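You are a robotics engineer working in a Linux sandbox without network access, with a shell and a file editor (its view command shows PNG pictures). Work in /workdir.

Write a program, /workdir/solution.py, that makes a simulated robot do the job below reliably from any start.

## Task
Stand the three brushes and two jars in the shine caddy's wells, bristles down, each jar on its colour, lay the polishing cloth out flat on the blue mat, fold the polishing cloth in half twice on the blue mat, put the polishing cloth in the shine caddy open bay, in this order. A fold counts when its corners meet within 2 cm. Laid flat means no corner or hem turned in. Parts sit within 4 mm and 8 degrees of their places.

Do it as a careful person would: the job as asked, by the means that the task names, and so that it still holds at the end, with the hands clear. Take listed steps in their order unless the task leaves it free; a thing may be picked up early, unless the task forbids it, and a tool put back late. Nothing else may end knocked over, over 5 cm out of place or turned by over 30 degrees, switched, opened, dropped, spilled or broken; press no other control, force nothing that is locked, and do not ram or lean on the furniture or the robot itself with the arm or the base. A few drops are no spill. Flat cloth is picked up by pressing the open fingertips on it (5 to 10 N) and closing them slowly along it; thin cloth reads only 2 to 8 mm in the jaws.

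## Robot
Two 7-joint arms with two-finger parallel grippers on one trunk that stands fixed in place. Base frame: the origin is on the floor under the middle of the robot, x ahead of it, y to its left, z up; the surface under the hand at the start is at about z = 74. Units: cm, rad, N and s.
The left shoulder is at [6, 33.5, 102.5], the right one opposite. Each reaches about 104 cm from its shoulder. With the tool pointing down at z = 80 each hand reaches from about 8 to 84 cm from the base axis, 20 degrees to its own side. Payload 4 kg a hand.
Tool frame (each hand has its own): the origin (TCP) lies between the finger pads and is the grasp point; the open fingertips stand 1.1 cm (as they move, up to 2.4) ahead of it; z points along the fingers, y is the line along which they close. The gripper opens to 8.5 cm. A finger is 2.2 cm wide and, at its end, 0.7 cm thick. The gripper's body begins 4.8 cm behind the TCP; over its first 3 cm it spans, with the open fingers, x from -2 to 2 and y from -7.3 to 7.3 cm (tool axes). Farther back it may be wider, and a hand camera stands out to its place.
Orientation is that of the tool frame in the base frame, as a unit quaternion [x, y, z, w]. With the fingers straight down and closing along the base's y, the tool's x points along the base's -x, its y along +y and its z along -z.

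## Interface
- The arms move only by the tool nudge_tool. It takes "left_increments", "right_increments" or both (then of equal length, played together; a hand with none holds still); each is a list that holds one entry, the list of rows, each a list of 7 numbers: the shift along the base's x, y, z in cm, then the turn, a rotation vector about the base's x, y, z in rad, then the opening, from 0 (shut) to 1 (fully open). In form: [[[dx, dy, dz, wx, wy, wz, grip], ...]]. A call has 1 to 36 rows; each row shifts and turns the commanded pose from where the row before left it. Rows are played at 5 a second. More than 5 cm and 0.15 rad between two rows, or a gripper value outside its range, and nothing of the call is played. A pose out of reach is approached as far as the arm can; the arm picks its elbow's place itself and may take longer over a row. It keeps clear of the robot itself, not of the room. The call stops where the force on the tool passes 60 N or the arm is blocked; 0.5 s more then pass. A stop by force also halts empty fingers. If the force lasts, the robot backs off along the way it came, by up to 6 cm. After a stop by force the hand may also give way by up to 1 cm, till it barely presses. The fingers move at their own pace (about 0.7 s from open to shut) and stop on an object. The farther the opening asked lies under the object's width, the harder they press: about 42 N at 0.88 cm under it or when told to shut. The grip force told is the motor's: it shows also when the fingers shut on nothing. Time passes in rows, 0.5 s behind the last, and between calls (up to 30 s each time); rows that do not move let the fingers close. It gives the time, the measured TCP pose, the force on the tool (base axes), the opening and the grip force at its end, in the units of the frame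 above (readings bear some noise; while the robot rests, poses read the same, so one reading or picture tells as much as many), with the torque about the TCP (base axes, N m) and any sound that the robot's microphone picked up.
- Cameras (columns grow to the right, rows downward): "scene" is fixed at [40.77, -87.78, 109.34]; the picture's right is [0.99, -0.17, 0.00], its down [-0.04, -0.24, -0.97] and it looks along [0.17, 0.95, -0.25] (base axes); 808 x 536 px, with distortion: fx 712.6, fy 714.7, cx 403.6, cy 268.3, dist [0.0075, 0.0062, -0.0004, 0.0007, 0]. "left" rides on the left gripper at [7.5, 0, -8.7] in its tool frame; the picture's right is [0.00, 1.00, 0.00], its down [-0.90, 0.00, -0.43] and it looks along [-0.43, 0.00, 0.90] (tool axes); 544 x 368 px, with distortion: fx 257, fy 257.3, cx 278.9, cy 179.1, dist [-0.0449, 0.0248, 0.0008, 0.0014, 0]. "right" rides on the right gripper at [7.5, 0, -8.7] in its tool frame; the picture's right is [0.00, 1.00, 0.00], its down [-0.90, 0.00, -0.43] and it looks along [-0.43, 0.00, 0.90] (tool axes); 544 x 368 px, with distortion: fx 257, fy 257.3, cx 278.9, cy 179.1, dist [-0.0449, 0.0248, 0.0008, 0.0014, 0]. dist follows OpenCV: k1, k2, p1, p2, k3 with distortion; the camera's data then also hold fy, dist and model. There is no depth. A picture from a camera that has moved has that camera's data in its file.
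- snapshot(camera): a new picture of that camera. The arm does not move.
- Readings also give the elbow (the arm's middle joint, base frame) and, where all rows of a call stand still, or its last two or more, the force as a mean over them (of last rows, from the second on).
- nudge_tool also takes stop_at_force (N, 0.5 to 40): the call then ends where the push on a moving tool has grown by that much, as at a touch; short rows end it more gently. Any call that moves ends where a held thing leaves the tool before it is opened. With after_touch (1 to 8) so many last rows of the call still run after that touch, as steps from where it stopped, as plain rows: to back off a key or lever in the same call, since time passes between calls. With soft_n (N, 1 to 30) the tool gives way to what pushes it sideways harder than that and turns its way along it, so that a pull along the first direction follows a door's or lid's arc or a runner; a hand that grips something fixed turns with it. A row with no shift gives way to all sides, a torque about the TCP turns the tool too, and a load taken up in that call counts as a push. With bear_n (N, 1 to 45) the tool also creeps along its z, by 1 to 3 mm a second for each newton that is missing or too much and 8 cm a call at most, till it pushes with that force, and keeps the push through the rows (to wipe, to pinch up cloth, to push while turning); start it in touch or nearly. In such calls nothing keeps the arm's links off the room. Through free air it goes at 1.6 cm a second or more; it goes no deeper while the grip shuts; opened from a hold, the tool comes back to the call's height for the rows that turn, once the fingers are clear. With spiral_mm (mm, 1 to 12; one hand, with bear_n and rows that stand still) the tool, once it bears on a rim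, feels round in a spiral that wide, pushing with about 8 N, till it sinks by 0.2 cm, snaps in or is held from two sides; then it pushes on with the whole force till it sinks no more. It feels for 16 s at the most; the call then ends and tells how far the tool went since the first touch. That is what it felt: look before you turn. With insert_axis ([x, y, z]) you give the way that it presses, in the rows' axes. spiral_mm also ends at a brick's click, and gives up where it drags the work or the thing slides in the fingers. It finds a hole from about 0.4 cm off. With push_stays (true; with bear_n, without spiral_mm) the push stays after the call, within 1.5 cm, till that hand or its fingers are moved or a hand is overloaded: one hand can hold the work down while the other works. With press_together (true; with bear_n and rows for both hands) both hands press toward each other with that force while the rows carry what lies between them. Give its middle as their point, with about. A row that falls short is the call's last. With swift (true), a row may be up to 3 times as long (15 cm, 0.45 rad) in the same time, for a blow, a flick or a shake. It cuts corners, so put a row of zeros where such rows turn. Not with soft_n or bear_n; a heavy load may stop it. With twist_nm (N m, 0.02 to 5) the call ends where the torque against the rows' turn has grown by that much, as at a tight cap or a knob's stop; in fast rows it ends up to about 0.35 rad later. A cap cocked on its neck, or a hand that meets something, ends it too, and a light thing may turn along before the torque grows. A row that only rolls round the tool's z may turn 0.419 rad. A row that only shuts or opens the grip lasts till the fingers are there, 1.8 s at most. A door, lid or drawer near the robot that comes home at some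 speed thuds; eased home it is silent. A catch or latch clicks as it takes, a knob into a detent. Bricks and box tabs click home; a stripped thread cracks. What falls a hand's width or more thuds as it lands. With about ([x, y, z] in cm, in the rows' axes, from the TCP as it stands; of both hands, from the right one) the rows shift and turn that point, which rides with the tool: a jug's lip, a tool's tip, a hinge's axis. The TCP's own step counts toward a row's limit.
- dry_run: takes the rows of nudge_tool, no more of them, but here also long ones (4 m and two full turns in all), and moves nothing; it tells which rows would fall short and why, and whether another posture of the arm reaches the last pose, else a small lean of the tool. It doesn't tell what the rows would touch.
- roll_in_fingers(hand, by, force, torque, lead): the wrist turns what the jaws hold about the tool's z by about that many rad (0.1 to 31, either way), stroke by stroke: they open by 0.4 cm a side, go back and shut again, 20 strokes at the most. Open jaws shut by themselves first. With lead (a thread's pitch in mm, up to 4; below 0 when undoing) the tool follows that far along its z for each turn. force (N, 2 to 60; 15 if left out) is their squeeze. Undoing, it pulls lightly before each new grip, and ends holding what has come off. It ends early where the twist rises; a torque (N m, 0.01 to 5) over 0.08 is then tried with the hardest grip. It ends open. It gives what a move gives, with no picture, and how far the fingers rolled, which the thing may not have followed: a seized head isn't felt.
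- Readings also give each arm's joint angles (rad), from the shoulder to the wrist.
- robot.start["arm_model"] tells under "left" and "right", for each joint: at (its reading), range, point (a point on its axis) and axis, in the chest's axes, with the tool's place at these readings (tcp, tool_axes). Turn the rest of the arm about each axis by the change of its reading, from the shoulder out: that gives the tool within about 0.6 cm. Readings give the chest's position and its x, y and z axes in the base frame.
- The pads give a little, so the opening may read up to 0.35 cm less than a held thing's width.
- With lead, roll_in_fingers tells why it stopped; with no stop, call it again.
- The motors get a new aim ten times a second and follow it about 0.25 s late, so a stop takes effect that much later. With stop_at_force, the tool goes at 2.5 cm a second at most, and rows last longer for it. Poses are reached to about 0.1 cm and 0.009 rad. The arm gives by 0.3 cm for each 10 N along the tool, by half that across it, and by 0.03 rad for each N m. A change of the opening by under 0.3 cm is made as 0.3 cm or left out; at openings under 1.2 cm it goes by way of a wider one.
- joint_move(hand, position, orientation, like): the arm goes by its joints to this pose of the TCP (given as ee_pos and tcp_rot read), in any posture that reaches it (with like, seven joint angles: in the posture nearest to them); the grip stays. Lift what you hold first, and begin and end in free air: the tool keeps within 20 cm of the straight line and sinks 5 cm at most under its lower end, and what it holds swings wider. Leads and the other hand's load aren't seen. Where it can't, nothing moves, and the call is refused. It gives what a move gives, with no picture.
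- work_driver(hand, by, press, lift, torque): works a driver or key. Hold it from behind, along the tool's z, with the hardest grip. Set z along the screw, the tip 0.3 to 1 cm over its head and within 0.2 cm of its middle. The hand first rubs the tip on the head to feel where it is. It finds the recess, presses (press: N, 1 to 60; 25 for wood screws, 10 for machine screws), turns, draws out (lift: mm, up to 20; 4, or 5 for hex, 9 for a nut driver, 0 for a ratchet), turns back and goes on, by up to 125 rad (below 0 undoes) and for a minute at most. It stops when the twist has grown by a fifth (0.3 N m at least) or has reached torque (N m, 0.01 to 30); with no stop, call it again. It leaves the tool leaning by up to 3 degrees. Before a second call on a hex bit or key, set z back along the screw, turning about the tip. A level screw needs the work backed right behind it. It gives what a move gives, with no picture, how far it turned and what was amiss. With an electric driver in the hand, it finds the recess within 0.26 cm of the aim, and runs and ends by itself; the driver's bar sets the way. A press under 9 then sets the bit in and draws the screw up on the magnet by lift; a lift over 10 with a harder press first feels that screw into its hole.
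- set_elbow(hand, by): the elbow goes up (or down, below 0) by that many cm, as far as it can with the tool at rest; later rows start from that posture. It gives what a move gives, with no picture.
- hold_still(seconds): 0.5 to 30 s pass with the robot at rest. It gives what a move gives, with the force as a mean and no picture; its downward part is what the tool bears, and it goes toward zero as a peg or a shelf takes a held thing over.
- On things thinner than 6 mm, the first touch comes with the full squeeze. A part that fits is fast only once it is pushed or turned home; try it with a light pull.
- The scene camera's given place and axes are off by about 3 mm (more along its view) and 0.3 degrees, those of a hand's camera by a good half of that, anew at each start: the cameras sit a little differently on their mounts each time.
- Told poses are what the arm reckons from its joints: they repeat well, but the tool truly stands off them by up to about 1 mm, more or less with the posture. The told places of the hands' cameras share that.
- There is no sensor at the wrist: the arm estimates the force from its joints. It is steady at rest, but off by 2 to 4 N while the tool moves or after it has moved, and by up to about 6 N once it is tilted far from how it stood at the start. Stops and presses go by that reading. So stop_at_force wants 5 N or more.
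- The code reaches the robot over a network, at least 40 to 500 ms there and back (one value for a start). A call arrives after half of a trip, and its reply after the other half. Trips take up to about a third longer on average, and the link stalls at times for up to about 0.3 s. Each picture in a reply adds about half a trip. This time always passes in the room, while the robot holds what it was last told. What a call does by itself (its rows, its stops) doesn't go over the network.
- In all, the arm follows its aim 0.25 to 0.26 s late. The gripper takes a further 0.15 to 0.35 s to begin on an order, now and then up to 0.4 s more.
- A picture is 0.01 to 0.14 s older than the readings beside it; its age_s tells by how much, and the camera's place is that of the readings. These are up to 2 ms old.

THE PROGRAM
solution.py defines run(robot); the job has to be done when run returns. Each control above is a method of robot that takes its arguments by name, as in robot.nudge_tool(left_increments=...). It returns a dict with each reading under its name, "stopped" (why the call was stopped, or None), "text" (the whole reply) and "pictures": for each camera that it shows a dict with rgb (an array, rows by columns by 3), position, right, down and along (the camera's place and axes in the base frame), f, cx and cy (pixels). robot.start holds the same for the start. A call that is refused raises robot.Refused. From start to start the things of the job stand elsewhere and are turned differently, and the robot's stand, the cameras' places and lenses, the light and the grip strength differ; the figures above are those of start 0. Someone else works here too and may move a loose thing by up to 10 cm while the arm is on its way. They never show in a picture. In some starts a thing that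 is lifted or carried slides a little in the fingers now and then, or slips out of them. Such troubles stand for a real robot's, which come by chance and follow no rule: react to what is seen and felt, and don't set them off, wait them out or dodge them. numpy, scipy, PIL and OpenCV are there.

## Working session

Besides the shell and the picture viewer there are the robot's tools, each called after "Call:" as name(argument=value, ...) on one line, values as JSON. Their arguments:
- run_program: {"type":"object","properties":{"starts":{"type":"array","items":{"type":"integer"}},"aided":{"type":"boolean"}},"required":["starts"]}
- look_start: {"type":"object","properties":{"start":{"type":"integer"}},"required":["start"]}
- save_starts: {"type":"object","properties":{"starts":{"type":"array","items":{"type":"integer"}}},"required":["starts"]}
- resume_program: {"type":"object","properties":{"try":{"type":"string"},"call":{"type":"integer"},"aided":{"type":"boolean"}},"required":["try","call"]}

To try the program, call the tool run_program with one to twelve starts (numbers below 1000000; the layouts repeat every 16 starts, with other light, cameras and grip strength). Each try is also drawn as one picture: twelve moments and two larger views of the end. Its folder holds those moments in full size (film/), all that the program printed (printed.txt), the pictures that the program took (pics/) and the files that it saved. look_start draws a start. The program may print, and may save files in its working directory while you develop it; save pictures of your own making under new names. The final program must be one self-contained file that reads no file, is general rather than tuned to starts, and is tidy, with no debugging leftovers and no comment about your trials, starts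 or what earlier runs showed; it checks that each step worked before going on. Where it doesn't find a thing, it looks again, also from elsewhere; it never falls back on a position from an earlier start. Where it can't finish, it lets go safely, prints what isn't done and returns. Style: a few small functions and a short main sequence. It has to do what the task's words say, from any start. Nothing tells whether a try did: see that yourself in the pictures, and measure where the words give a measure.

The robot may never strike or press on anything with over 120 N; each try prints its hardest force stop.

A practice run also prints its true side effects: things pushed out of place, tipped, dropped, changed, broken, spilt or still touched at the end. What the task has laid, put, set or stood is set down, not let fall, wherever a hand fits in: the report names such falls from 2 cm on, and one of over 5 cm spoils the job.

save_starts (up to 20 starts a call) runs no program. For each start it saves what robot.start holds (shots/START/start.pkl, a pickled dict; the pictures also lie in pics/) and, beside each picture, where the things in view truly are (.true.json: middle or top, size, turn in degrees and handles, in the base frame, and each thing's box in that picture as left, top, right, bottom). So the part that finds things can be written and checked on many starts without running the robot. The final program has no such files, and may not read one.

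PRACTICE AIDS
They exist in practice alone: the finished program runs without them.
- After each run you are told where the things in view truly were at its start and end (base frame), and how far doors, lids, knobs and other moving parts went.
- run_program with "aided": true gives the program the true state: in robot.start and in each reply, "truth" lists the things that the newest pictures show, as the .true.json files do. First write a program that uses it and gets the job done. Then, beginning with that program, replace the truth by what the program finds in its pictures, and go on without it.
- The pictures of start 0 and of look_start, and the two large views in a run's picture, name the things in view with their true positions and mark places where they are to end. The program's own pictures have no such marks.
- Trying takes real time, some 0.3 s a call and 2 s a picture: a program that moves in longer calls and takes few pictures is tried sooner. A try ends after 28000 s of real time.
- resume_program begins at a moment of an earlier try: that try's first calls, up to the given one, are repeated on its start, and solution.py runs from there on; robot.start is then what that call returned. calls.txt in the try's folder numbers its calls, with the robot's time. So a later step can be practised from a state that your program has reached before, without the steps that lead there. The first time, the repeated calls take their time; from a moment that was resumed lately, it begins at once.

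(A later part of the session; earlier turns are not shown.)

```bash
cd /workdir; cat src/cloth.py
```

```text
# ---------------------------------------------------------------- seeing the cloth

CLOTH_LONG, CLOTH_SHORT = 33.0, 25.7
ROUNDS = 12
LIMIT = [1e9]
DEEP = [True]
RING = np.array([heading(a) for a in range(0, 360, 4)])


class Mat:
    """The blue mat: the middle of its free part and the y of its left edge."""

    def __init__(self, middle, left):
        self.middle, self.left = np.array(middle, float), left

    def above(self, ahead, aside, height):
        return at(self.middle + [ahead, aside], MAT + height)


class Cloth:
    """The cloth as one picture from above shows it."""

    def __init__(self, picture, mat, z=MAT + 0.15):
        self.plan = Plan(picture, z, mat.middle - [24, 42], (mat.middle[0] + 26, mat.left + 2))
        self.mask = green(self.plan.rgb)
        found = self.plan.outlines(self.mask, 8)
        if not found:
            raise Failed("the cloth is not in sight")
        self.outline, self.rims = found[0], np.vstack(found)

    def around(self, tips, radius):
        """Which points of a ring around each tip lie on the cloth."""
        return self.plan.lookup(self.mask, np.asarray(tips)[..., None, :] + radius * RING)

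    def inward(self, tip):
        return unit(RING[self.around(tip, 3.0)].sum(0))

    def tip_along(self, way, near=None):
        """The farthest point along a direction, of the whole outline or of its part near a spot."""
        part = self.outline if near is None else self.rims[np.linalg.norm(self.rims - near, axis=1) < 4]
        if not len(part):
            raise Failed("the cloth's corner is not where it was")
        return part[np.argmax(part @ way)]

    def corner(self, ahead, aside):
        return self.tip_along(np.array([ahead, aside], float))

    def creases(self):
        """A map of how much the shading changes near each spot of the cloth."""
        shade = np.log(cv2.GaussianBlur(self.plan.rgb[..., 1].astype(np.float32) + 10, (0, 0), 1.5))
        inner = cv2.erode(self.mask.astype(np.uint8), disc(5)).astype(np.float32)
        change = np.hypot(*np.gradient(shade, self.plan.cell)) * inner
        return cv2.GaussianBlur(change, (0, 0), 12) / (cv2.GaussianBlur(inner, (0, 0), 12) + 1e-3)

    def bluntness(self, tips):
        """How far the outline at each tip is from that of a square corner."""
        return sum(np.abs(self.around(tips, radius).mean(-1) - 0.26) for radius in (1.5, 3, 4.5))

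    def distance(self, spots):
        return np.linalg.norm(np.asarray(spots)[:, None] - self.outline, axis=2).min(1)

    def across(self, ends):
        """The direction from the line between two tips into the cloth."""
        way = heading(bearing(ends["left"] - ends["right"]) + 90)
        return way * np.sign(way @ (self.outline.mean(0) - ends["left"]))

    def doubt(self, ends, length):
        """How unlike a bare hem of that length the outline between two tips is: a true one seldom scores over 3."""
        tips = np.array([ends["left"], ends["right"]])
        spots = np.linspace(*tips, 14)
        blunt = self.bluntness(tips).sum()
        creased = self.plan.lookup(self.creases(), spots[1:-1] + 1.5 * self.across(ends)).mean()
        return 0.5 * abs(np.linalg.norm(tips[0] - tips[1]) - length) + 0.5 * self.distance(spots).max() + 3 * blunt + 8 * creased

    def frame(self):
        """Where straight lines along the four sides meet: far left, near left, near right and far right."""
        box = cv2.boxPoints(cv2.minAreaRect(self.outline.astype(np.float32)))
        box = sorted(box, key=lambda corner: bearing(corner - box.mean(0)) % 360)
        lines = []
        for start, end in zip(np.roll(box, 1, 0), box):
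            along, aside = ((self.outline - (start + end) / 2) @ axes_of([0, 0, 0, bearing(end - start)]).T).T
            side = self.outline[(np.abs(along) < 0.38 * np.linalg.norm(end - start)) & (np.abs(aside) < 3.5)]
            dx, dy, x, y = cv2.fitLine((side if len(side) > 9 else np.array([start, end])).astype(np.float32), cv2.DIST_L1, 0, 0.01, 0.01)[:, 0]
            lines.append(np.cross([x, y, 1], [x + dx, y + dy, 1]))
        meetings = np.cross(lines, np.roll(lines, -1, 0))
        return meetings[:, :2] / meetings[:, 2:]


def park(hand, mat):
    """Beside the mat, looking across it."""
    return [50, mat.middle[1] + 30 * SIDE[hand], 102], aim(-30 * SIDE[hand], 30), OPEN


def survey(arms, hand, spot, height=36):
    """A picture from above the spot with the fingers out of the way."""
    yaw = np.clip(bearing(spot - shoulder(hand)[:2]), -20, 20)
    reach(arms, {hand: (at(spot - 0.36 * height * heading(yaw), MAT + height), aim(yaw, 30), OPEN)})
    return arms.look(hand)


def find_mat(arms):
    for spot in ([70, 8], [66, 16], [66, -2]):
        plan = Plan(survey(arms, "left", np.array(spot, float)), MAT, (42, -35), (100, 50), 0.2)
        for outline in plan.outlines(blue(plan.rgb), 300):
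            size = np.ptp(outline, axis=0)
            print("mat", outline.min(0), outline.max(0))
            if 33 < size[0] < 41 and 26 < size[1] < 41:
                side = outline[np.abs(outline[:, 1] - outline[:, 1].max()) < 3]
                right = max(outline[np.abs(outline[:, 0] - x) < 1][:, 1].min() for x in side[:, 0].min() + np.array([3, 8]))
                return Mat([(side[:, 0].min() + side[:, 0].max()) / 2, (side[:, 1].max() + right) / 2], side[:, 1].max())
    raise Failed("the blue mat was not found")


def centre_cameras(arms, mat):
    """Corrects each hand camera's sideways place so that it sees the jaws on either side of the TCP."""
    reach(arms, {hand: (mat.above(-11, 9 * SIDE[hand], 14), aim(0, 25), 3) for hand in HANDS}, rest=1)
    across = np.arange(0.7, 2.3, 0.01)
    for hand in HANDS:
        picture, edges = arms.look(hand), []
        for side in (1, -1):
            grid = [[x, side * y, tip_ahead(3) - 0.1] for x in np.arange(-0.7, 0.8, 0.1) for y in across]
            shade = np.log(sample(picture, (arms.tcp(hand) + arms.turn[hand].apply(grid)).reshape(15, -1, 3)).max(2) + 12.0).mean(0)
            edges.append(side * across[5 + np.argmax(shade[:-10] - shade[10:])])
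        print("## jaws", edges)
        arms.camera_shift[hand] -= np.mean(edges)


def look_at_cloth(arms, mat):
    if any(arms.twisted(hand) for hand in HANDS):
        arms.move({hand: (at(arms.place[hand][:2] + [0, 12 * SIDE[hand]], 102),) for hand in HANDS})
        for hand in filter(arms.twisted, HANDS):
            arms.untwist(hand, *park(hand, mat)[:2])
    reach(arms, {"right": park("right", mat)})
    return Cloth(survey(arms, "left", mat.middle), mat)


# ---------------------------------------------------------------- handling the cloth

def reach(arms, *legs, **options):
    """A move that is finished with raised elbows if the arms fall short, and that must not lose the cloth."""
    if not arms.move(*legs, **options) and arms.fell_short():
        arms.raise_elbows()
        if not arms.move(legs[-1], **options) and arms.fell_short():
            raise Failed("the hands cannot get there")
    if any(arms.gap[hand] == 0 and not holds_cloth(arms, hand) for hand in HANDS):
        raise Failed("the cloth slipped out of the fingers")


def holds_cloth(arms, hand, least=0.05):
    return arms.gap[hand] == 0 and arms.width(hand) > least


def fingertips(arms, hand):
    return arms.tcp(hand) + tip_ahead(0) * arms.turn[hand].apply(UP)


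def tips_at(point, turn):
    """The pose that puts the shut fingertips at the point."""
    return point - tip_ahead(0) * turn.apply(UP), turn


def tcp_over(spot, turn, gap):
    """TCP at which the lowest part of the fingertips meets the mat at the spot."""
    across, along = turn.apply([1, 0, 0]), turn.apply(UP)
    place = at(spot, MAT) - tip_ahead(gap) * along + 1.1 * np.clip(across[2] / 0.4, -1, 1) * across
    place[2] = MAT - tip_ahead(gap) * along[2] + 1.1 * abs(across[2])
    return place


def touch(arms, hand, spot, turn, gap, height=1.2):
    """Lowers the open fingertips on to the spot from this height."""
    place = tcp_over(spot, turn, gap)
    reach(arms, {hand: (place + height * UP, turn, gap)})
    reach(arms, {hand: (place - 0.8 * UP,)}, step=0.3, stop_at_force=5)
    print("   touch", round(arms.tcp(hand)[2] - place[2], 2))


def pinch(arms, hand, spot, turn, gap=3.2, press=0.2, height=1.2, least=0.05):
    """Presses the open fingertips on the cloth and closes them along it; True if they hold enough of it."""
    touch(arms, hand, spot, turn, gap, height)
    arms.move({hand: (arms.place[hand] - press * UP,)}, {hand: (None, None, 0)}, rest=1)
    arms.move({hand: (arms.place[hand] + (0.5 + press) * UP,)})
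    print("## w", hand[0], arms.width(hand))
    if not holds_cloth(arms, hand, least):
        arms.move({hand: (None, None, gap)}, {hand: (arms.place[hand] + 2 * UP,)})
    return holds_cloth(arms, hand)


def sweep(arms, hand, outward, gap):
    """Works the jaws to the opening with the inner fingertip at rest, so that the outer one slides along the cloth."""
    start, place, along = arms.gap[hand], arms.place[hand], arms.turn[hand].apply(UP)
    gaps = np.linspace(max(start, 1.3), gap, int(abs(gap - start) / 0.5))
    arms.move(*[{hand: (place + at((each - start) / 2 * outward, 0) + (tip_ahead(start) - tip_ahead(each)) * along, None, each)}
                for each in gaps], rest=1)


def unpinch(arms, hand, outward):
    """Sets the pinched ridge down and draws it flat as the fingers open."""
    yaw, lean, _ = angles(arms.turn[hand])
    reach(arms, {hand: tips_at(fingertips(arms, hand), aim(yaw, lean))})
    arms.move({hand: (arms.place[hand] - 3.5 * UP,)}, step=0.4, stop_at_force=5)
    sweep(arms, hand, outward, 4.2)
    reach(arms, {hand: (arms.place[hand] + 4 * UP,)}, {hand: (arms.place[hand] + [-4, 10 * SIDE[hand], 14],)})


def let_go(arms, hands, gap=4.5):
    """Opens the fingers and draws them back, up and outwards."""
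    arms.move({hand: (None, None, gap) for hand in hands}, rest=1)
    back = {hand: arms.place[hand] - 4 * arms.turn[hand].apply(UP) + UP for hand in hands}
    reach(arms, {hand: (back[hand],) for hand in hands}, {hand: (back[hand] + [-3, 5 * SIDE[hand], 10],) for hand in hands})


def pinch_turn(hand, spot, inward):
    """A turn of the tool that reaches the spot and closes about across the inward direction."""
    options = []
    for yaw in SIDE[hand] * np.arange(-95, 60, 5):
        lean = least_lean(hand, [at(spot + 4 * unit(spot - shoulder(hand)[:2]), MAT + 8)], yaw, 18)
        if lean is not None:
            options.append((lean + 0.7 * abs(wrap(yaw - bearing(inward), 180)) + 0.1 * abs(yaw + 20 * SIDE[hand]), yaw, lean))
    if not options:
        raise Failed("the cloth lies out of reach")
    return aim(*min(options)[1:])


def take(arms, hand, mat, tip, inward, turn, grips):
    """Looks at a tip of the cloth from close by and tries the grips, each an offset from it and an opening."""
    for least, (offset, gap) in zip((0.145, 0.145, 0.05), grips):
        reach(arms, {hand: (tcp_over(tip + offset, turn, gap) + 3 * UP - 7 * turn.apply(UP), turn, gap)})
        tip = Cloth(arms.look(hand), mat).tip_along(-inward, tip)
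        print("   tip", tip.round(1), inward.round(2), angles(turn).round())
        if pinch(arms, hand, tip + offset, turn, gap, 0.15, 3.5, least):
            return
    raise Failed("the cloth could not be pinched")


def take_tip(arms, hand, mat, cloth, tip):
    """Pinches a tip of the cloth from its two sides."""
    inward = cloth.inward(tip)
    arms.raise_elbows([hand])
    take(arms, hand, mat, tip, inward, pinch_turn(hand, tip, inward), [(1.3 * inward, 3.2), (1.7 * inward, 3.6), (2.2 * inward, 4.2)])


def take_hem_end(arms, hand, mat, cloth, ends):
    """Pinches across a hem at one of its ends, so that the cloth leaves the fingers flat."""
    along, across = unit(ends[OTHER[hand]] - ends[hand]), cloth.across(ends)
    turn, inset = (aim(bearing(along), 25), 0.9) if along[0] > -0.7 else (aim(bearing(-along), 40), 2.0)
    grips = [(inset * along + 0.3 * across, 3.0), ((inset + 0.3) * along + 0.9 * across, 3.4), ((inset + 0.7) * along + 2 * across, 4.0)]
    if DEEP[0]: grips = [((inset + 0.3 * k) * along + (2.0 + 0.3 * k) * across, 2.8 + 0.4 * k) for k in range(3)]
    take(arms, hand, mat, ends[hand], unit(along + across), turn, grips)


def pair(centre, span, left, right, line=90):
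    """Both hands with the given turns, their fingertips this far apart along a line through the centre."""
    half = at(span / 2 * heading(line), 0)
    return {"left": tips_at(centre + half, left), "right": tips_at(centre - half, right)}


def abreast(centre, span, lean, toe_in=25):
    """The hands side by side, leaning away from the robot."""
    return pair(centre, span, aim(-toe_in, lean), aim(toe_in, lean))


def facing(centre, span, tilt, lean=25, line=90):
    """The hands side by side with their pads in one plane, which is tilted away from the robot."""
    return pair(centre, span, aim(line - 180, lean, tilt), aim(line, lean, -tilt), line)


def in_line(centre, span, tilt):
    """The left hand beyond the right one, which is tilted to the left to make room for it."""
    return pair(centre, span, aim(0, 42), aim(0, 25, tilt), 0)


def held_span(arms):
    return np.linalg.norm(fingertips(arms, "left") - fingertips(arms, "right"))


def stretch(arms, pose, full, slack=33):
    """Lifts the cloth to a pose, given as a function of the span, and draws it out; the span that is just slack."""
    span = np.clip(held_span(arms), 12, min(full, slack))
    reach(arms, {hand: (arms.place[hand] + 6 * UP,) for hand in HANDS}, pose(span), step=3)
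    if span < full - 0.3:
        reach(arms, pose(full), step=0.4, stop_at_force=5)
    return held_span(arms) - (1.0 if arms.reading["stopped"] else 0)


def set_down(arms, mat):
    """Lays whatever the hands still hold on the mat and opens them."""
    holders = [hand for hand in HANDS if holds_cloth(arms, hand)][:1]
    others = [hand for hand in HANDS if hand not in holders]
    arms.move({hand: (None, None, 4.5) for hand in others}, rest=1)
    arms.move({hand: (at(arms.place[hand][:2] + [-3, 6 * SIDE[hand]], max(arms.place[hand][2], MAT + 20)),) for hand in others})
    for hand in holders:
        if arms.place[hand][2] > MAT + 9:
            arms.move({hand: (mat.above(-19, 0, 36), aim(-30 * SIDE[hand], 35))}, {hand: (mat.above(4, 0, 12),)}, {hand: (mat.above(4, 0, 4),)}, step=2)
        arms.move({hand: (None, None, 4.5)}, rest=1)
        arms.move({hand: (at(arms.place[hand], MAT + 20),)})


# ---------------------------------------------------------------- laying the cloth out

def lay_sideways(arms, mat, span):
    """Lets the cloth hang from the long edge held and draws it over the mat from left to right."""
    ahead, left = span / 2 - 14.5, mat.left - mat.middle[1]
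    reach(arms, in_line(mat.above(ahead, left - 3, 29), span, 40), step=3)
    reach(arms, in_line(mat.above(ahead, left, 27), span, 40), ease=True, rest=3)
    mark(arms, f"hanging {span:.1f}")
    if DEEP[0]:
        reach(arms, in_line(mat.above(ahead, left, 22.5), span, 40), in_line(mat.above(ahead, left - 4, 21), span, 35),
              in_line(mat.above(ahead, -6.5, 4), span, 25), in_line(mat.above(ahead, -8.8, 2.6), span, 20), step=1.5)
        for hand in HANDS:
            unpinch(arms, hand, heading(-90))
        return
    reach(arms, in_line(mat.above(ahead, left, 23.5), span, 40), in_line(mat.above(ahead, left - 4, 22), span, 35),
          in_line(mat.above(ahead, -7.5, 3.5), span, 25), in_line(mat.above(ahead, -10.5, 1.2), span, 20), step=1.5)
    let_go(arms, HANDS, 2.6)


def lay_towards(arms, mat, span):
    """Lets the cloth hang from the short edge held and draws it over the mat, towards the robot."""
    reach(arms, facing(mat.above(18.5, 0, 35), span, 52), ease=True, rest=3, step=3)
    mark(arms, f"hanging {span:.1f}")
    if DEEP[0]:
        reach(arms, facing(mat.above(18.5, 0, 30), span, 51), facing(mat.above(14.5, 0, 28.5), span, 46),
              facing(mat.above(0, 0, 14.5), span, 28), facing(mat.above(-11, 0, 4), span, 10),
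              facing(mat.above(-13.4, 0, 2.4), span, 0), step=1.5)
        for hand in HANDS:
            unpinch(arms, hand, heading(180))
        return
    reach(arms, facing(mat.above(18.5, 0, 31), span, 51), facing(mat.above(14.5, 0, 29.5), span, 46),
          facing(mat.above(0, 0, 15.5), span, 28), facing(mat.above(-12, 0, 3.5), span, 10),
          facing(mat.above(-15.6, 0, 1.0), span, 10), step=1.5)
    let_go(arms, HANDS, 3)


def take_neatest_corner(arms, mat, cloth, tried):
    """Pinches the tip that looks most like a lone corner and has not been tried; the hand that holds it."""
    tips = cloth.outline[::3]
    flaws = cloth.bluntness(tips) + cloth.plan.lookup(cloth.creases(), tips) + 0.1 * (tips[:, 0] - mat.middle[0] - 14).clip(0)
    tip = next((tip for tip in tips[np.argsort(flaws)] if apart(tip, tried, 4)), tips[0])
    tried.append(tip)
    hand = "left" if tip[1] > mat.middle[1] - 4 else "right"
    reach(arms, {OTHER[hand]: park(OTHER[hand], mat)})
    take_tip(arms, hand, mat, cloth, tip)
    return hand


def trail(arms, hand, mat):
    """Lets the cloth hang from one hand and draws it over the mat, so that its lowest corner trails; the way drawn."""
    side = SIDE[hand]
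    reach(arms, {hand: (at(arms.place[hand], max(arms.place[hand][2], MAT + 17)),), OTHER[hand]: park(OTHER[hand], mat)})
    reach(arms, {hand: (mat.above(-13, -8 * side, 45), aim(-45 * side, 45))}, ease=True, rest=4)
    reach(arms, {hand: (mat.above(-8, -5 * side, 38),)}, {hand: (mat.above(16, 9 * side, 16), aim(-40 * side, 42))}, step=2)
    return unit([29, 17 * side])


def take_diagonal(arms, mat, holder):
    """From one tip in a hand to two opposite corners, one in each hand; the span between them."""
    for _ in range(4):
        way, taker = trail(arms, holder, mat), OTHER[holder]
        yaw = -45 * SIDE[taker]
        reach(arms, {taker: (mat.above(-7, 0, 24) - at(8 * heading(yaw), 0), aim(yaw, 28), OPEN)})
        cloth = Cloth(arms.look(taker), mat)
        tip = cloth.tip_along(-way)
        length = np.linalg.norm(fingertips(arms, holder) - at(tip, MAT))
        mark(arms, f"trailed {length:.1f}")
        take_tip(arms, taker, mat, cloth, tip)
        span = stretch(arms, lambda span: abreast(mat.above(2, 0, 25), span, 40), 37)
        mark(arms, f"diagonal {span:.1f}")
        if span > 34.8:
            break
        arms.move({holder: (None, None, 4.0)}, rest=1)
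        holder = taker
    else:
        raise Failed("the cloth does not open")
    return span


def take_short_edge(arms, mat, span):
    """Lays the cloth down from its diagonal and moves one hand to the corner that is nearer to the other hand."""
    reach(arms, abreast(mat.above(15, 0, 22), span - 1, 42), ease=True, rest=2)
    reach(arms, abreast(mat.above(11, 0, 17), span - 1, 42), abreast(mat.above(-3, 0, 7), span - 2, 42),
          abreast(mat.above(-13, 0, 3), min(span - 2, 33), 45), step=2)
    mark(arms, "laid diagonal")
    tip = max((Cloth(arms.look(hand), mat).corner(1, 0) for hand in HANDS), key=lambda tip: tip[0])
    free = "right" if tip[1] > mat.middle[1] else "left"
    let_go(arms, [free])
    cloth = Cloth(survey(arms, free, mat.middle + [0, 3 * SIDE[free]], 26), mat)
    take_tip(arms, free, mat, cloth, cloth.tip_along(heading(0), tip))
    mark(arms, "took corner")


def open_up(arms, mat, cloth, tried):
    """Works the hands to the ends of a short edge and draws the cloth over the mat, away from the robot."""
    take_short_edge(arms, mat, take_diagonal(arms, mat, take_neatest_corner(arms, mat, cloth, tried)))
    span = stretch(arms, lambda span: abreast(mat.above(-6, 0, 36), span, 40), 33, 18)
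    mark(arms, f"edge {span:.1f}")
    reach(arms, abreast(mat.above(-19, 0, 35), span, 20), ease=True, rest=4)
    reach(arms, abreast(mat.above(-19, 0, 31.5), span, 20), abreast(mat.above(-15, 0, 30), span, 20),
          abreast(mat.above(-2, 0, 18), span, 35, 15), abreast(mat.above(11, 0, 5.5), span, 35, 0),
          abreast(mat.above(14.5, 0, 1.8), span, 38, 0), step=1.5)
    let_go(arms, HANDS)


def lay_by_near_hem(arms, mat, cloth, ends):
    for hand in HANDS:
        take_hem_end(arms, hand, mat, cloth, ends)
    mark(arms, f"took near {held_span(arms):.1f}")
    lay_towards(arms, mat, stretch(arms, lambda span: facing(mat.above(-5, 0, 36), span, 20), CLOTH_SHORT - 4.7 - 0.5 * DEEP[0]))


def lay_by_side_hem(arms, mat, cloth, ends):
    reach(arms, {"left": park("left", mat)})
    take_hem_end(arms, "right", mat, cloth, ends)
    reach(arms, {"right": tips_at(fingertips(arms, "right") + [0, 0, 3.5], aim(0, 25, 40))})
    take_hem_end(arms, "left", mat, cloth, ends)
    mark(arms, f"took side {held_span(arms):.1f}")
    lay_sideways(arms, mat, stretch(arms, lambda span: in_line(mat.above(0, 6, 28), span, 40), CLOTH_LONG - 4.2 - 0.7 * DEEP[0]))


def sides_of(frame):
    return np.linalg.norm(frame - np.roll(frame, -1, 0), axis=1)


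def flaw(cloth):
    """How far the outline is from that of the whole cloth lying lengthwise, in cm; under 1 it lies flat."""
    frame = cloth.frame()
    dents = cloth.distance(np.vstack(np.linspace(frame, np.roll(frame, -1, 0), 12)[2:-2]))
    short = [CLOTH_LONG - 0.3, CLOTH_SHORT - 0.2] * 2 - sides_of(frame)
    print("## flaw", frame.mean(0).round(1), sides_of(frame).round(1), cloth.distance(frame).round(1), dents.max().round(1), round(area(cloth.outline)))
    return max(short.max(), 1.25 * cloth.distance(frame).max(), 1.25 * dents.max(), 20 * (1 - area(cloth.outline) / (CLOTH_LONG * CLOTH_SHORT)))


def smooth_corner(arms, hand, mat, corner, edges):
    """Pins the cloth with one fingertip and strokes its corner outwards with the other."""
    outward = unit(edges.sum(0))
    yaw = wrap(bearing(outward) + 90, 180)
    turn = aim(yaw, least_lean(hand, [at(corner, MAT + 7)], yaw) or 0, 2 * np.sign(heading(yaw + 90) @ outward))
    reach(arms, {hand: (tcp_over(corner, turn, 6) + 5 * UP - 4 * turn.apply(UP), turn, 7)})
    print("## hand corner")
    cloth = Cloth(arms.look(hand), mat)
    corner = np.linalg.solve(edges, [cloth.tip_along(edge, corner) @ edge for edge in edges])
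    reach(arms, {hand: (tcp_over(corner - 5 * outward, turn, 1.3) + 4 * UP, turn, 1.3)})
    touch(arms, hand, corner - 5 * outward, turn, 1.3, 1.6)
    sweep(arms, hand, outward, 6.4)
    print("## swept", arms.force(hand))
    reach(arms, {hand: (arms.place[hand] + 9 * UP,)})


def smooth_corners(arms, mat, cloth):
    frame = cloth.frame()
    arms.raise_elbows()
    for hand, indices in (("left", (0, 1)), ("right", (3, 2))):
        reach(arms, {OTHER[hand]: park(OTHER[hand], mat)})
        for index in indices:
            smooth_corner(arms, hand, mat, frame[index], np.array([unit(frame[index] - frame[other]) for other in (index - 1, index - 3)]))


def straighten(arms, mat, cloth):
    """Draws a skewed cloth's shorter diagonal out and slides it to the middle of the mat; False if there is no need."""
    frame = cloth.frame()
    skew = np.linalg.norm(frame[0] - frame[2]) - np.linalg.norm(frame[1] - frame[3])
    axes = axes_of([0, 0, 0, bearing(frame[0] + frame[3] - frame[1] - frame[2])])
    print("## skew", round(skew, 1), (frame.mean(0) - mat.middle).round(1), round(bearing(axes[0])))
    if abs(skew) < 0.6 and np.all(np.abs(frame - mat.middle) < [18, mat.left - mat.middle[1] - 0.5]) and abs(axes[0, 1]) < 0.06:
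        return False
    ends = dict(zip(HANDS, frame[[1, 3]] if skew > 0 else frame[[0, 2]]))
    way = unit(ends["left"] - ends["right"])
    spots = {hand: ends[hand] - 4.5 * SIDE[hand] * way for hand in HANDS}
    goals = {hand: mat.middle + axes @ (spots[hand] + SIDE[hand] * way * abs(skew) / 2 - frame.mean(0)) for hand in HANDS}
    turns = {hand: aim(0, least_lean(hand, [at(ends[hand], MAT + 7), at(goals[hand], MAT + 7)], 0, 5) or 50) for hand in HANDS}
    reach(arms, {hand: (tcp_over(spots[hand], turns[hand], 0.1) + 6 * UP, turns[hand], 0.1) for hand in HANDS})
    for hand in HANDS:
        touch(arms, hand, spots[hand], turns[hand], 0.1)
    reach(arms, {hand: (arms.place[hand] + at(goals[hand] - spots[hand], -0.1),) for hand in HANDS}, step=0.4, rest=1)
    reach(arms, {hand: (arms.place[hand] + 8 * UP,) for hand in HANDS})
    return True


def neaten(arms, mat, cloth):
    """Smooths and straightens a cloth that lies open; the cloth as it then lies."""
    smooth_corners(arms, mat, cloth)
    for _ in range(3):
        cloth = see(arms, mat, "ironed")
        if flaw(cloth) > 1.8 or not straighten(arms, mat, cloth):
            return cloth
    return see(arms, mat, "ironed")


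def best_hem(cloth, mat, stale):
    """The name and the ends of the barest hem within reach, leaving out the stale ones."""
    ends = {"near": {"left": cloth.corner(-1, 1), "right": cloth.corner(-1, -1)},
            "left": {"left": cloth.corner(1, 1), "right": cloth.corner(-1, 1)},
            "right": {"left": cloth.corner(1, -1), "right": cloth.corner(-1, -1)}}
    doubts = {name: cloth.doubt(tips, CLOTH_SHORT - 0.4 if name == "near" else CLOTH_LONG - 0.5) for name, tips in ends.items()}
    print("## doubts", *np.round(list(doubts.values()), 1), stale)
    bare = [name for name, tips in ends.items() if name not in stale and doubts[name] < 4.2 and tips["right"][0] < mat.middle[0] - 5
            and abs(wrap(bearing(tips["left"] - tips["right"]) - 90 * (name == "near"))) < 35]
    name = min(bare, key=doubts.get, default=None)
    return name, ends.get(name)


def spread(arms, mat):
    """Lifts and lays out the cloth until it lies flat with its long sides pointing away from the robot."""
    tried, stale, hem, before = [], [], None, 0
    for attempt in range(ROUNDS):
        if arms.reading["time_s"] > LIMIT[0]: break
        try:
            cloth = see(arms, mat, "round")
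            if flaw(cloth) < 2.8:
                cloth = neaten(arms, mat, cloth)
                if flaw(cloth) < 1:
                    return cloth
            share = area(cloth.outline) / (CLOTH_LONG * CLOTH_SHORT)
            stale = ["right"] if share > 0.92 else [] if not hem or share > before + 0.05 else [hem] + stale * (share < 0.88)
            (hem, ends), before = best_hem(cloth, mat, stale), share
            print(f"## DO {hem}")
            arms.raise_elbows()
            if hem:
                (lay_by_near_hem if hem == "near" else lay_by_side_hem)(arms, mat, cloth, ends)
            else:
                open_up(arms, mat, cloth, tried)
        except Failed as trouble:
            print("## trouble", trouble)
            set_down(arms, mat)
    see(arms, mat, "last")
    raise Failed("the cloth could not be laid flat")
```

```bash
cd /workdir; diff dev/cloth_v7.py src/cloth.py | grep -v '^>' | head -120; cat dev/u5.py; cat dev/dbg.py; cat sl.sh; ls runs | tail -30 2>/dev/null; ls
```

```text
6c6,8
< ROUNDS = 6
---
129,130c131,134
<     for hand in HANDS:
<         arms.untwist(hand, *park(hand, mat)[:2])
---
186a191,207
228a250
266,278d287
< def pat(arms, paths, floor=MAT):
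<     """Each hand presses its shut fingertips straight down on its spots, one after the other."""
<     turns = {hand: aim(0, least_lean(hand, [at(spot, MAT + 8) for spot in spots], 0, 5) or 50) for hand, spots in paths.items()}
< 
<     def over(index, height):
<         return {hand: (tcp_over(spots[index], turns[hand], 0) + (floor - MAT + height) * UP, turns[hand], 0.1)
<                 for hand, spots in paths.items()}
< 
<     reach(arms, over(0, 8))
<     count = len(next(iter(paths.values())))
<     reach(arms, *[over(index, height) for index in range(count) for height in (2.2, -0.1, -0.1, 2.2)], over(-1, 8), step=0.9)
< 
< 
299a309,314
308a324,330
347c369
<         span = stretch(arms, lambda span: abreast(mat.above(2, 0, 25), span, 40), 43)
---
388c410
<     lay_towards(arms, mat, stretch(arms, lambda span: facing(mat.above(-5, 0, 36), span, 20), CLOTH_SHORT - 4.7))
---
397c419,420
<     lay_sideways(arms, mat, stretch(arms, lambda span: in_line(mat.above(0, 6, 28), span, 40), CLOTH_LONG - 4.2))
---
398a422,423
400,401c425,427
< def lies_flat(cloth, mat, slack=1.0):
<     """Whether the outline is that of the whole cloth, with straight sides and all corners, lengthwise on the mat."""
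---
403d428
<     sides = np.linalg.norm(frame - np.roll(frame, -1, 0), axis=1)
405,409c430,457
<     beyond = np.abs(frame - mat.middle) - [18.5, mat.left - mat.middle[1]]
<     if slack == 1: print("## flat?", frame.mean(0).round(1), sides.round(1), cloth.distance(frame).round(1), dents.max().round(1), beyond.max().round(1), round(area(cloth.outline)))
<     return (np.all(sides > np.array([CLOTH_LONG, CLOTH_SHORT] * 2) - slack * np.array([1.4, 0.9] * 2)) and beyond.max() < 1.0
<             and cloth.distance(frame).max() < 1.2 * slack and dents.max() < 0.8 * slack
<             and area(cloth.outline) > (1 - 0.06 * slack) * CLOTH_LONG * CLOTH_SHORT)
---
412c460,461
< def press_corners(arms, cloth):
---
414,416c463,488
<     paths = [[corner + depth * unit(np.sign(frame.mean(0) - corner)) for depth in (3.6, 2.2, 0.8)] for corner in frame]
<     pat(arms, {"left": paths[0], "right": paths[3]})
<     pat(arms, {"left": paths[1], "right": paths[2]})
---
435c507,508
<     for _ in range(ROUNDS):
---
437,446c510,514
<             cloth = look_at_cloth(arms, mat)
<             mark(arms, "look")
<             if lies_flat(cloth, mat, 2.2):
<                 print("## STEP pat"); lies_flat(cloth, mat)
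<                 press_corners(arms, cloth)
<                 cloth = look_at_cloth(arms, mat)
<                 mark(arms, "look")
<             if lies_flat(cloth, mat):
<                 print("## STEP flat")
<                 return cloth
---
448c516
<             stale = [] if not hem or share > before + 0.05 else [hem] + stale * (share < 0.88)
---
450c518
<             print(f"## STEP {hem}")
---
459c527
<     cloth = look_at_cloth(arms, mat); mark(arms, "look"); lies_flat(cloth, mat)
---
def close_up(arms, mat, cloth):
    corner = cloth.frame()[0]
    turn = aim(-20, 30)
    reach(arms, {'left': (at(corner - [4, -1], MAT + 6), turn, OPEN)}, rest=1)
    print('## hand stack'); arms.look('left')
def run(robot):
    arms = Arms(Spy(robot))
    key = int(abs(robot.start['left_ee_pos'][0]) * 100 + 0.5)
    DEEP[0] = key % 2 == 0
    TILTS[:] = np.roll([10, 22, 35], key // 2 % 3).tolist()
    LIMIT[0] = 520
    print('## deep', DEEP[0], TILTS)
    arms.turn_cameras_up()
    arms.move({'right': ([50, -38, 102], aim(30, 30))})
    try:
        mat = find_mat(arms)
        print('## mat', mat.middle, mat.left)
        centre_cameras(arms, mat)
        try:
            cloth = spread(arms, mat)
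        except Failed:
            cloth = look_at_cloth(arms, mat)
            if flaw(cloth) > 1.8: raise
        fold_lengthwise(arms, mat, cloth)
        cloth = see(arms, mat, 'f1')
        fold_crosswise(arms, mat, cloth)
        cloth = see(arms, mat, 'f2')
        close_up(arms, mat, cloth)
        take_packet(arms, mat, cloth)
        lay_packet(arms, mat.above(-13.5, 0, 0), 0, INTO_BAY)
        leave_packet(arms)
        cloth = see(arms, mat, 'moved')
        close_up(arms, mat, cloth)
    except Failed as trouble:
        print('## FAILED', trouble)

# ---- debugging
import time, pickle
_log = open('log.txt', 'w')
def print(*a):
    _log.write(' '.join(map(str, a)) + '\n'); _log.flush()
np.set_printoptions(precision=2, suppress=True, legacy='1.25')
class Spy:
    def __init__(s, robot):
        s.r = robot; s.n = 0; s.Refused = robot.Refused; s.start = robot.start; s.truth = robot.start.get('truth', []); s.t0 = time.time()
        if 'left_ee_pos' not in s.start: s.start = robot.hold_still(seconds=0.5)
    def __getattr__(s, name):
        def call(**kw):
            L = getattr(s.r, name)(**kw); s.n += 1
            s.truth = L.get('truth', [])
            if name == 'snapshot':
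                print(f"[{s.n}] snap {kw['camera']}")
            elif 'time_s' in L:
                hs = [h for h in ('left', 'right') if h + '_increments' in kw]
                print(f"[{s.n}] t={L['time_s']}/{time.time()-s.t0:.0f}{' STOP' if L['stopped'] else ''}", *[f"{h[0]} p={L[h+'_ee_pos']} a={angles(Rotation.from_quat(L[h+'_tcp_rot'])).round().astype(int).tolist()} f={L[h+'_ft_force']} gap={L[h+'_finger_gap']} e={np.round(L[h+'_elbow']).astype(int).tolist()} q={np.round(L[h+'_joint angles'],1).tolist()}" for h in hs])
                extra = [l[:120] for l in L['text'].split('\n') if not l.startswith(('time_s', 'left_', 'right_', 'chest', 'left joints', 'right joints')) and 'as much as was asked' not in l and 'stops so far' not in l]
                if extra: print('   !!', extra)
            return L
        return call
def truth(arms, name):
    return [t for t in arms.robot.truth if t['name'] == name]
def mark(arms, text, snap=True):
    if snap and 'truth' in arms.robot.r.start: arms.look('scene')
    t = truth(arms, 'polishing cloth')
    if not t: return print('##', text)
    c = np.array(t[0]['own_corners'])
    tips = {h: arms.tcp(h) + 1.6 * arms.turn[h].apply(UP) for h in HANDS if arms.gap[h] == 0}
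    near = {h[0]: (int(np.argmin(np.linalg.norm(c - p, axis=1))), round(float(np.min(np.linalg.norm(c - p, axis=1))), 1)) for h, p in tips.items()}
    print('##', text, near, c.tolist(), 'open', t[0]['lies_open'], 'top', t[0]['top_z'], 'edges', np.linalg.norm(c - np.roll(c, -1, 0), axis=1).round(1))
def resume(robot):
    arms = Arms(Spy(robot))
    for h in HANDS: arms.gap[h] = 0 if arms.width(h) < 1 else min(OPEN, arms.width(h))
    return arms
def meet(arms, text, snap=True):
    if 'truth' not in arms.robot.r.start: return
    if snap: arms.look('scene')
    t = truth(arms, 'polishing cloth')
    if not t: return print('## meet', text, 'unseen')
    c = np.array(t[0]['own_corners'])
    print('## meet', text, *[f'{i}{j}={np.linalg.norm(c[i] - c[j]):.1f}' for i in range(4) for j in range(i) if np.linalg.norm(c[i] - c[j]) < 8], c.tolist(), 'open', t[0]['lies_open'])
def true_pose(arms, pose, caddy=0):
    names = ('shine caddy',) if caddy else ('black cream jar', 'brown cream jar', 'dauber brush', 'shine brush')
    ts = [t for t in arms.robot.truth if t['name'] in names]
    if not ts: return ''
    t = min(ts, key=lambda t: np.linalg.norm(pose[:2] - t['centre'][:2]))
    return f"err {pose[:3] - [*t['centre'][:2], t['foot_top_z'][0]]} yaw {wrap(pose[3] - t['yaw'], 90):.1f} tilt {t['tilt']}"
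def see(arms, mat, name):
    cloth = look_at_cloth(arms, mat); mark(arms, 'look'); print('## STEP', name); meet(arms, name, False); show_box(cloth, name)
    return cloth
#!/bin/bash
# short log of a batch
for r in /workdir/runs/$1*; do echo "== $(basename $r) $(grep -o 't=[0-9./]*' $r/log.txt | tail -1)"; grep -e '^##' -e '!!' $r/log.txt | grep -v "as far as the arm can: row 1'" | grep -E -- "${2:-.}" | sed -E "s/\[\[.*\]\]//; s/top [0-9.]+ //; s/^## //; s/edges.*//; s/\{\}//; s/'//g; s/ +/ /g; s/, approached as far as the arm can: row [0-9]+ \(row [0-9]+//; s/(!!.{60}).*/\1/; s/: \(/:/g; s/\)//g; s/open /o/; s/False //" | uniq | tr '\n' ';' | cut -c1-${3:-900}; echo; done
061_start7
061_start8
061_start9
062_start11
063_start10
063_start11
063_start12
063_start13
063_start14
063_start2
063_start3
063_start4
063_start5
063_start6
063_start7
063_start8
064_start11
065_start11
066_start18
066_start19
066_start20
066_start21
066_start22
066_start23
066_start24
066_start26
066_start27
066_start28
066_start29
066_start30
crop.py
dev
lg.sh
mk.sh
mont.py
pics
pl.sh
r.sh
runs
shots
show.py
sl.sh
solution.py
src
start0
v
```

```bash
cd /workdir; cat src/motion.py; cat src/fold.py
```

```text
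from collections import namedtuple

import cv2
import numpy as np
from scipy.optimize import least_squares
from scipy.spatial.transform import Rotation

HANDS = ("left", "right")
OTHER = {"left": "right", "right": "left"}
SIDE = {"left": 1, "right": -1}
TABLE = 74.0
MAT = TABLE + 0.1
OPEN = 8.5
WRIST_TO_TCP = 30.95
WRIST_REACH = 71.5
CAMERA_ON_TOP = Rotation.from_quat([1, 0, 0, 0])
UP = np.array([0.0, 0.0, 1.0])
CAMERA = np.array([7.5, 0.0, -8.7])


class Failed(Exception):
    """A step did not work out."""


# ---------------------------------------------------------------- geometry

def unit(v):
    return np.asarray(v, float) / (np.linalg.norm(v) + 1e-9)


def heading(degrees):
    return np.array([np.cos(np.radians(degrees)), np.sin(np.radians(degrees))])


def bearing(v):
    return np.degrees(np.arctan2(v[1], v[0]))


def wrap(degrees, period=360):
    return (degrees + period / 2) % period - period / 2


def at(xy, z):
    return np.array([xy[0], xy[1], z], float)


def aim(yaw=0, lean=0, roll=0):
    """Tool pointing down, camera on the far side, leaning forward along the yaw (degrees)."""
    return Rotation.from_euler("ZXY", [yaw, roll, -lean], degrees=True) * CAMERA_ON_TOP


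def angles(turn):
    yaw, roll, pitch = (turn * CAMERA_ON_TOP.inv()).as_euler("ZXY", degrees=True)
    return np.array([yaw, -pitch, roll])


def shoulder(hand):
    return np.array([6.0, 33.5 * SIDE[hand], 102.5])


def reaches(hand, point, turn):
    wrist = point - WRIST_TO_TCP * turn.apply(UP)
    return np.linalg.norm(wrist - shoulder(hand)) < WRIST_REACH


def least_lean(hand, points, yaw, least=0):
    """The smallest lean with which the hand reaches all the points, or None."""
    for lean in range(least, 56):
        if all(reaches(hand, p, aim(yaw, lean)) for p in points):
            return lean
    return None


def tip_ahead(gap):
    """How far the fingertips stand ahead of the TCP at this opening."""
    return 2.4 - 1.3 * (gap / OPEN) ** 2


# ---------------------------------------------------------------- arms

class Arms:
    """Moves both hands along straight legs and keeps track of their commanded poses."""

    def __init__(self, robot):
        self.robot = robot
        self.reading = robot.start
        self.place, self.turn, self.gap = {}, {}, {}
        self.camera_shift = {hand: 0.0 for hand in HANDS}
        for hand in HANDS:
            self.sync(hand)
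            self.gap[hand] = OPEN

    def sync(self, hand):
        self.place[hand] = self.tcp(hand)
        self.turn[hand] = Rotation.from_quat(self.reading[hand + "_tcp_rot"])

    def tcp(self, hand):
        return np.array(self.reading[hand + "_ee_pos"], float)

    def width(self, hand):
        return self.reading[hand + "_finger_gap"]

    def force(self, hand):
        return np.array(self.reading[hand + "_ft_force"], float)

    def look(self, camera):
        picture = dict(self.robot.snapshot(camera=camera)["pictures"][camera])
        picture["position"] = np.array(picture["position"]) + self.camera_shift.get(camera, 0) * np.array(picture["right"])
        return picture

    def play(self, rows, **options):
        """Plays rows for one or both hands; True if all of them were played in full."""
        for first in range(0, len(next(iter(rows.values()))), 36):
            part = {hand: np.array(own[first:first + 36], float) for hand, own in rows.items()}
            self.reading = self.robot.nudge_tool(
                **{hand + "_increments": [own.tolist()] for hand, own in part.items()}, **options)
            cut = bool(self.reading["stopped"]) or "out of reach" in self.reading["text"]
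            for hand, own in part.items():
                self.place[hand] = self.place[hand] + own[:, :3].sum(0)
                for row in own:
                    self.turn[hand] = Rotation.from_rotvec(row[3:6]) * self.turn[hand]
                self.gap[hand] = own[-1, 6] * OPEN
                if cut or np.linalg.norm(self.place[hand] - self.tcp(hand)) > 0.8:
                    self.sync(hand)
            if cut:
                return False
        return True

    def move(self, *legs, step=4.0, ease=False, rest=0, **options):
        """Each leg maps hands to (place, turn, gap), where None or a missing item means no change."""
        hands = [hand for hand in HANDS if any(hand in leg for leg in legs)]
        now = {hand: (self.place[hand], self.turn[hand], self.gap[hand]) for hand in hands}
        rows = {hand: [] for hand in hands}
        for leg in legs:
            goal = {hand: [old if new is None else new for old, new in
                           zip(now[hand], [*leg.get(hand, ()), None, None, None])] for hand in hands}
            count = max(self.rows_needed(now[hand], goal[hand], step) for hand in hands)
            share = np.linspace(0, 1, int(np.ceil(count * (1.6 if ease else 1))) + 1)
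            if ease:
                share = (1 - np.cos(np.pi * share)) / 2
            for hand in hands:
                rows[hand] += self.rows_between(now[hand], goal[hand], share)
            now = goal
        for hand in hands:
            rows[hand] += [[0] * 6 + [now[hand][2] / OPEN]] * rest
        return self.play(rows, **options)

    @staticmethod
    def rows_needed(start, goal, step):
        yaw, lean, roll = np.abs(angles(goal[1]) - angles(start[1]))
        return max(1, np.linalg.norm(np.subtract(goal[0], start[0])) / step, (np.hypot(yaw, lean) + roll) / 8.2)

    @staticmethod
    def rows_between(start, goal, share):
        shifts = np.outer(np.diff(share), np.subtract(goal[0], start[0]))
        turns = [aim(*((1 - s) * angles(start[1]) + s * angles(goal[1]))) for s in share]
        return [[*shift, *(after * before.inv()).as_rotvec(), goal[2] / OPEN]
                for shift, before, after in zip(shifts, turns, turns[1:])]

    def raise_elbows(self, hands=HANDS):
        for hand in hands:
            self.reading = self.robot.set_elbow(hand=hand, by=30)

    def fell_short(self):
        return not self.reading["stopped"] or "blocked" in self.reading["text"]

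    def twisted(self, hand):
        joints = self.reading[hand + "_joint angles"]
        return abs(joints[4]) > 1.6 or abs(joints[6]) > 2.4

    def untwist(self, hand, place, turn):
        """Brings an arm whose wrist has flipped over back to its usual posture, at a pose in free air."""
        print("## untwist", hand, self.reading[hand + "_joint angles"])
        try:
            self.reading = self.robot.joint_move(hand=hand, position=list(place), orientation=turn.as_quat().tolist(),
                                                 like=[0, 0.5, 0, 1.7, 0, 0.6, 0])
        except self.robot.Refused:
            print("## refused")
        self.sync(hand)

    def turn_cameras_up(self):
        """Half a turn of each wrist, the way its joint allows, so that leaning lifts the camera."""
        self.play({hand: [[0, 0, 0, 0, 0, np.sign(self.reading[hand + "_joint angles"][6]) * SIDE[hand] * np.pi / 8, 1]] * 8
                   for hand in HANDS})



# ---------------------------------------------------------------- folding the cloth and putting it away

def show_box(cloth, what):
    frame = cloth.frame()
    sides = np.linalg.norm(frame - np.roll(frame, -1, 0), axis=1)
    print("## box", what, frame.mean(0).round(1), sides.round(1), cloth.distance(frame).round(1), np.round(sorted(cv2.minAreaRect(cloth.outline.astype(np.float32))[1]), 1), round(area(cloth.outline)))


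def fold_lengthwise(arms, mat, cloth):
    """Lifts the flat cloth by the middles of its short edges and lays it down doubled, the crease on the right."""
    far_left, near_left, near_right, far_right = cloth.frame()
    far, near = (far_left + far_right) / 2, (near_left + near_right) / 2
    along = unit(far - near)
    reach(arms, {"left": park("left", mat)})
    for hand, spot, lean in (("right", near + 0.9 * along, 25), ("left", far - 2.4 * along, 38)):
        turn = aim(bearing(along), lean)
        over = tcp_over(spot, turn, 3.2)
        arms.raise_elbows([hand])
        reach(arms, {hand: (over + [-2, 5 * SIDE[hand], 10], turn, 3.2)}, {hand: (over + 3 * UP,)})
        if not any(pinch(arms, hand, spot, turn, 3.2, press, least=0.145) for press in (0.25, 0.4)):
            raise Failed("the cloth's edge could not be pinched")
        if hand == "right":
            reach(arms, {hand: tips_at(fingertips(arms, hand) + 0.5 * UP, aim(0, 25, 25))})
    span = held_span(arms)

    def line(aside, height):
        return pair(mat.above(-0.7, aside, height), span, aim(0, 40), aim(0, 25, 25), 0)

    reach(arms, line(0, 14), step=2)
    reach(arms, line(9, 14), ease=True, rest=4, step=1.5)
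    meet(arms, "hang1")
    reach(arms, line(8, 11.5), line(4, 9.6), line(-1.5, 4.6), line(-4.5, 2.2), line(-6, 1.3), step=1.5)
    arms.move({hand: (None, None, 2.5) for hand in HANDS}, rest=1)
    reach(arms, {hand: (arms.place[hand] + [0, -1, 4],) for hand in HANDS},
          {hand: (arms.place[hand] + [-4, 12 * SIDE[hand], 12],) for hand in HANDS})


def rim_near(cloth, spot, outward, half=1.5):
    """The point of the outline that lies level with the spot."""
    depth, aside = ((cloth.rims - spot) @ axes_of([0, 0, 0, bearing(outward)]).T).T
    depth = depth[(np.abs(aside) < half) & (np.abs(depth) < 3)]
    if not len(depth):
        raise Failed("the cloth's edge is not where it was")
    return spot + np.median(depth) * outward


def look_at_hems(arms, mat, hem, inward):
    """Where the doubled cloth's outline passes the spot, and how far inside it the upper layer's hem shows."""
    turn = aim(bearing(inward), 38)
    reach(arms, {"left": (tcp_over(hem - 3 * inward, turn, 6) + 5 * UP, turn, 7)})
    picture = arms.look("left")
    cloth, along, depths = Cloth(picture, mat, MAT + 0.2), heading(bearing(inward) + 90), np.arange(-0.5, 3, 0.05)
    rim = np.array([rim_near(cloth, hem + aside * along, -inward, 0.3) for aside in np.linspace(-2, 2, 21)])
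    grid = rim[:, None] + depths[:, None] * inward
    shade = np.log(sample(picture, np.dstack([grid, 0 * grid[..., 0] + MAT + 0.25]))[..., 1] + 10.0)
    steps = cv2.dilate(np.roll(shade, -2, 1) - np.roll(shade, 2, 1), np.ones((1, 3))).mean(0) * ((depths > 0.28) & (depths < 2.8))
    print("## hand hems", (rim.mean(0) - hem).round(2), depths[steps.argmax()].round(2), steps.max().round(3), np.median(steps).round(3))
    return rim.mean(0), depths[steps.argmax()] * (steps.max() > np.median(steps) + 0.03)


def pinch_layers(arms, hand, edge, inward, lean, depth, meanwhile):
    """Raises a ridge at the very edge of the cloth, then pinches it farther in; True if the fingers hold it."""
    turn = aim(bearing(inward), lean)
    reach(arms, {hand: (tcp_over(edge, turn, 3.4) + 4 * UP, turn, 3.4)})
    touch(arms, hand, edge, turn, 3.4, 2)
    place = arms.place[hand]
    arms.move({hand: (place - 0.25 * UP,)}, {hand: (None, None, 1.3)}, {hand: ()}, {hand: (place + 0.25 * UP,), **meanwhile},
              {hand: ()}, {hand: (place + at(depth * inward, 0.25),)}, {hand: (None, None, 0)}, rest=1, step=0.6)
    print("## w", hand[0], arms.width(hand))
    if not holds_cloth(arms, hand, 0.145):
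        arms.move({hand: (place, None, 4)}, {hand: (place + 3 * UP,)}, rest=1)
    return holds_cloth(arms, hand)


def take_both_hems(arms, mat, hem, crease):
    """The right hand draws the upper layer back a little, so that the left one gets hold of the lower layer too."""
    inward = unit(crease - hem)
    turn = aim(bearing(-inward), 45)
    reach(arms, {"right": (tcp_over(crease, turn, 3.4) + 5 * UP, turn, 3.4)})
    touch(arms, "right", crease - 3 * inward, turn, 3.4, 2)
    pulled = np.zeros(2)
    for _ in range(7):
        hem, strip = look_at_hems(arms, mat, hem, inward)
        if strip > 0.42:
            break
        pulled += 0.45 * inward
        reach(arms, {"right": (arms.place["right"] + at(0.45 * inward, 0),)}, step=0.3, rest=1)
    depth = 0.5 + max(strip - np.linalg.norm(pulled), 0.2)
    if not pinch_layers(arms, "left", hem + 0.15 * inward, inward, 28, depth, {"right": (arms.place["right"] + at(-pulled, 0.2),)}):
        raise Failed("the hems could not be pinched")
    reach(arms, {"right": (arms.place["right"] + 2 * UP,)}, {"right": (arms.place["right"] + at(3 * inward, 6),)})


def lay_packet(arms, place, yaw, path):
    """Lets the cloth hang from the crease held and draws it along a path of (ahead, height, tilt) to the place."""
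    span = held_span(arms)

    def pose(ahead, height, least):
        poses = [facing(place + at(ahead * heading(yaw), height), span, tilt, 32, yaw + 90) for tilt in range(least, 56)]
        return next((pose for pose in poses if all(reaches(hand, *pose[hand]) for hand in HANDS)), poses[-1])

    start = (fingertips(arms, "left") + fingertips(arms, "right")) / 2
    reach(arms, facing(at(start + [6 * (start[0] < 63), 0, 0], place[2] + 19.5), span, 15, 32), step=2)
    reach(arms, pose(*path[0]), ease=True, rest=4, step=2)
    meet(arms, "hang")
    reach(arms, *[pose(*point) for point in path[1:]], step=1.5)
    meet(arms, f"laid{path[-1][2]}")


def leave_packet(arms):
    arms.move({hand: (None, None, 2.6) for hand in HANDS}, rest=1)
    reach(arms, {hand: (arms.place[hand] - 4 * arms.turn[hand].apply(UP) + UP,) for hand in HANDS},
          {hand: (arms.place[hand] + [-4, 6 * SIDE[hand], 14],) for hand in HANDS})


def fold_crosswise(arms, mat, cloth):
    """Lifts the doubled cloth by its middle line and lays it down in four, the new crease towards the robot."""
    frame = cloth.frame()
    leftward = heading(bearing(frame[0] + frame[3] - frame[1] - frame[2]) + 90)
    hem, crease = (rim_near(cloth, frame.mean(0) + 6.4 * side * leftward, side * leftward) for side in (1, -1))
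    arms.raise_elbows()
    take_both_hems(arms, mat, hem, crease)
    crease = rim_near(Cloth(arms.look("right"), mat, MAT + 0.4), crease, -leftward)
    if not any(pinch_layers(arms, "right", crease + inset * leftward, leftward, 38, 0.4, {}) for inset in (0.3, 0.6, 0.9)):
        raise Failed("the crease could not be pinched")
    meet(arms, "took2")
    for t in TILTS:
        lay_packet(arms, mat.above(-13.5, 0, 0), 0, [(24, 19.5, 30), (24, 16.3, 30), (18, 14.3, 30), (13, 11.8, 30),
                                                     (5.5, 5.8, max(t, 22)), (2, 2.8, t), (0, 1.3 + t / 50, t)])
    leave_packet(arms)


INTO_BAY = [(15, 19.5, 15), (15, 15.5, 15), (11.5, 12.8, 20), (5, 5.8, 20), (1.8, 2.7, 10), (0, 1.5, 8)]
TILTS = [25]


def take_crease(arms, hand, crease, inward, turn):
    """Pins all layers with one fingertip and sweeps their crease up against it with the other."""
    touch(arms, hand, crease + 0.5 * inward, turn, 3, 3)
    place = arms.place[hand] - 0.2 * UP
    arms.move(*[{hand: (place + at((3 - gap) / 2 * inward, 0), None, gap)} for gap in np.linspace(3, 1.4, 4)],
              {hand: (place + at(1.25 * inward, 0), None, 0)}, rest=2)
    print("## w", hand[0], arms.width(hand))
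    reach(arms, {hand: (arms.place[hand] + 0.5 * UP,)})


def take_packet(arms, mat, cloth):
    """Takes the folded cloth by the two ends of its near crease."""
    near_left, near_right = cloth.frame()[1:3]
    leftward = unit(near_left - near_right)
    inward = heading(bearing(leftward) - 90)
    spots = {"left": near_left - 1.3 * leftward, "right": near_right + 1.3 * leftward}
    turns = {hand: aim(bearing(-SIDE[hand] * leftward), 30, 6 * SIDE[hand]) for hand in HANDS}
    reach(arms, {hand: (tcp_over(spots[hand], turns[hand], 6) + at(3 * SIDE[hand] * leftward, 5), turns[hand], 6) for hand in HANDS})
    arms.raise_elbows()
    for hand in HANDS:
        take_crease(arms, hand, rim_near(Cloth(arms.look(hand), mat, MAT + 0.7), spots[hand], -inward), inward, turns[hand])
```

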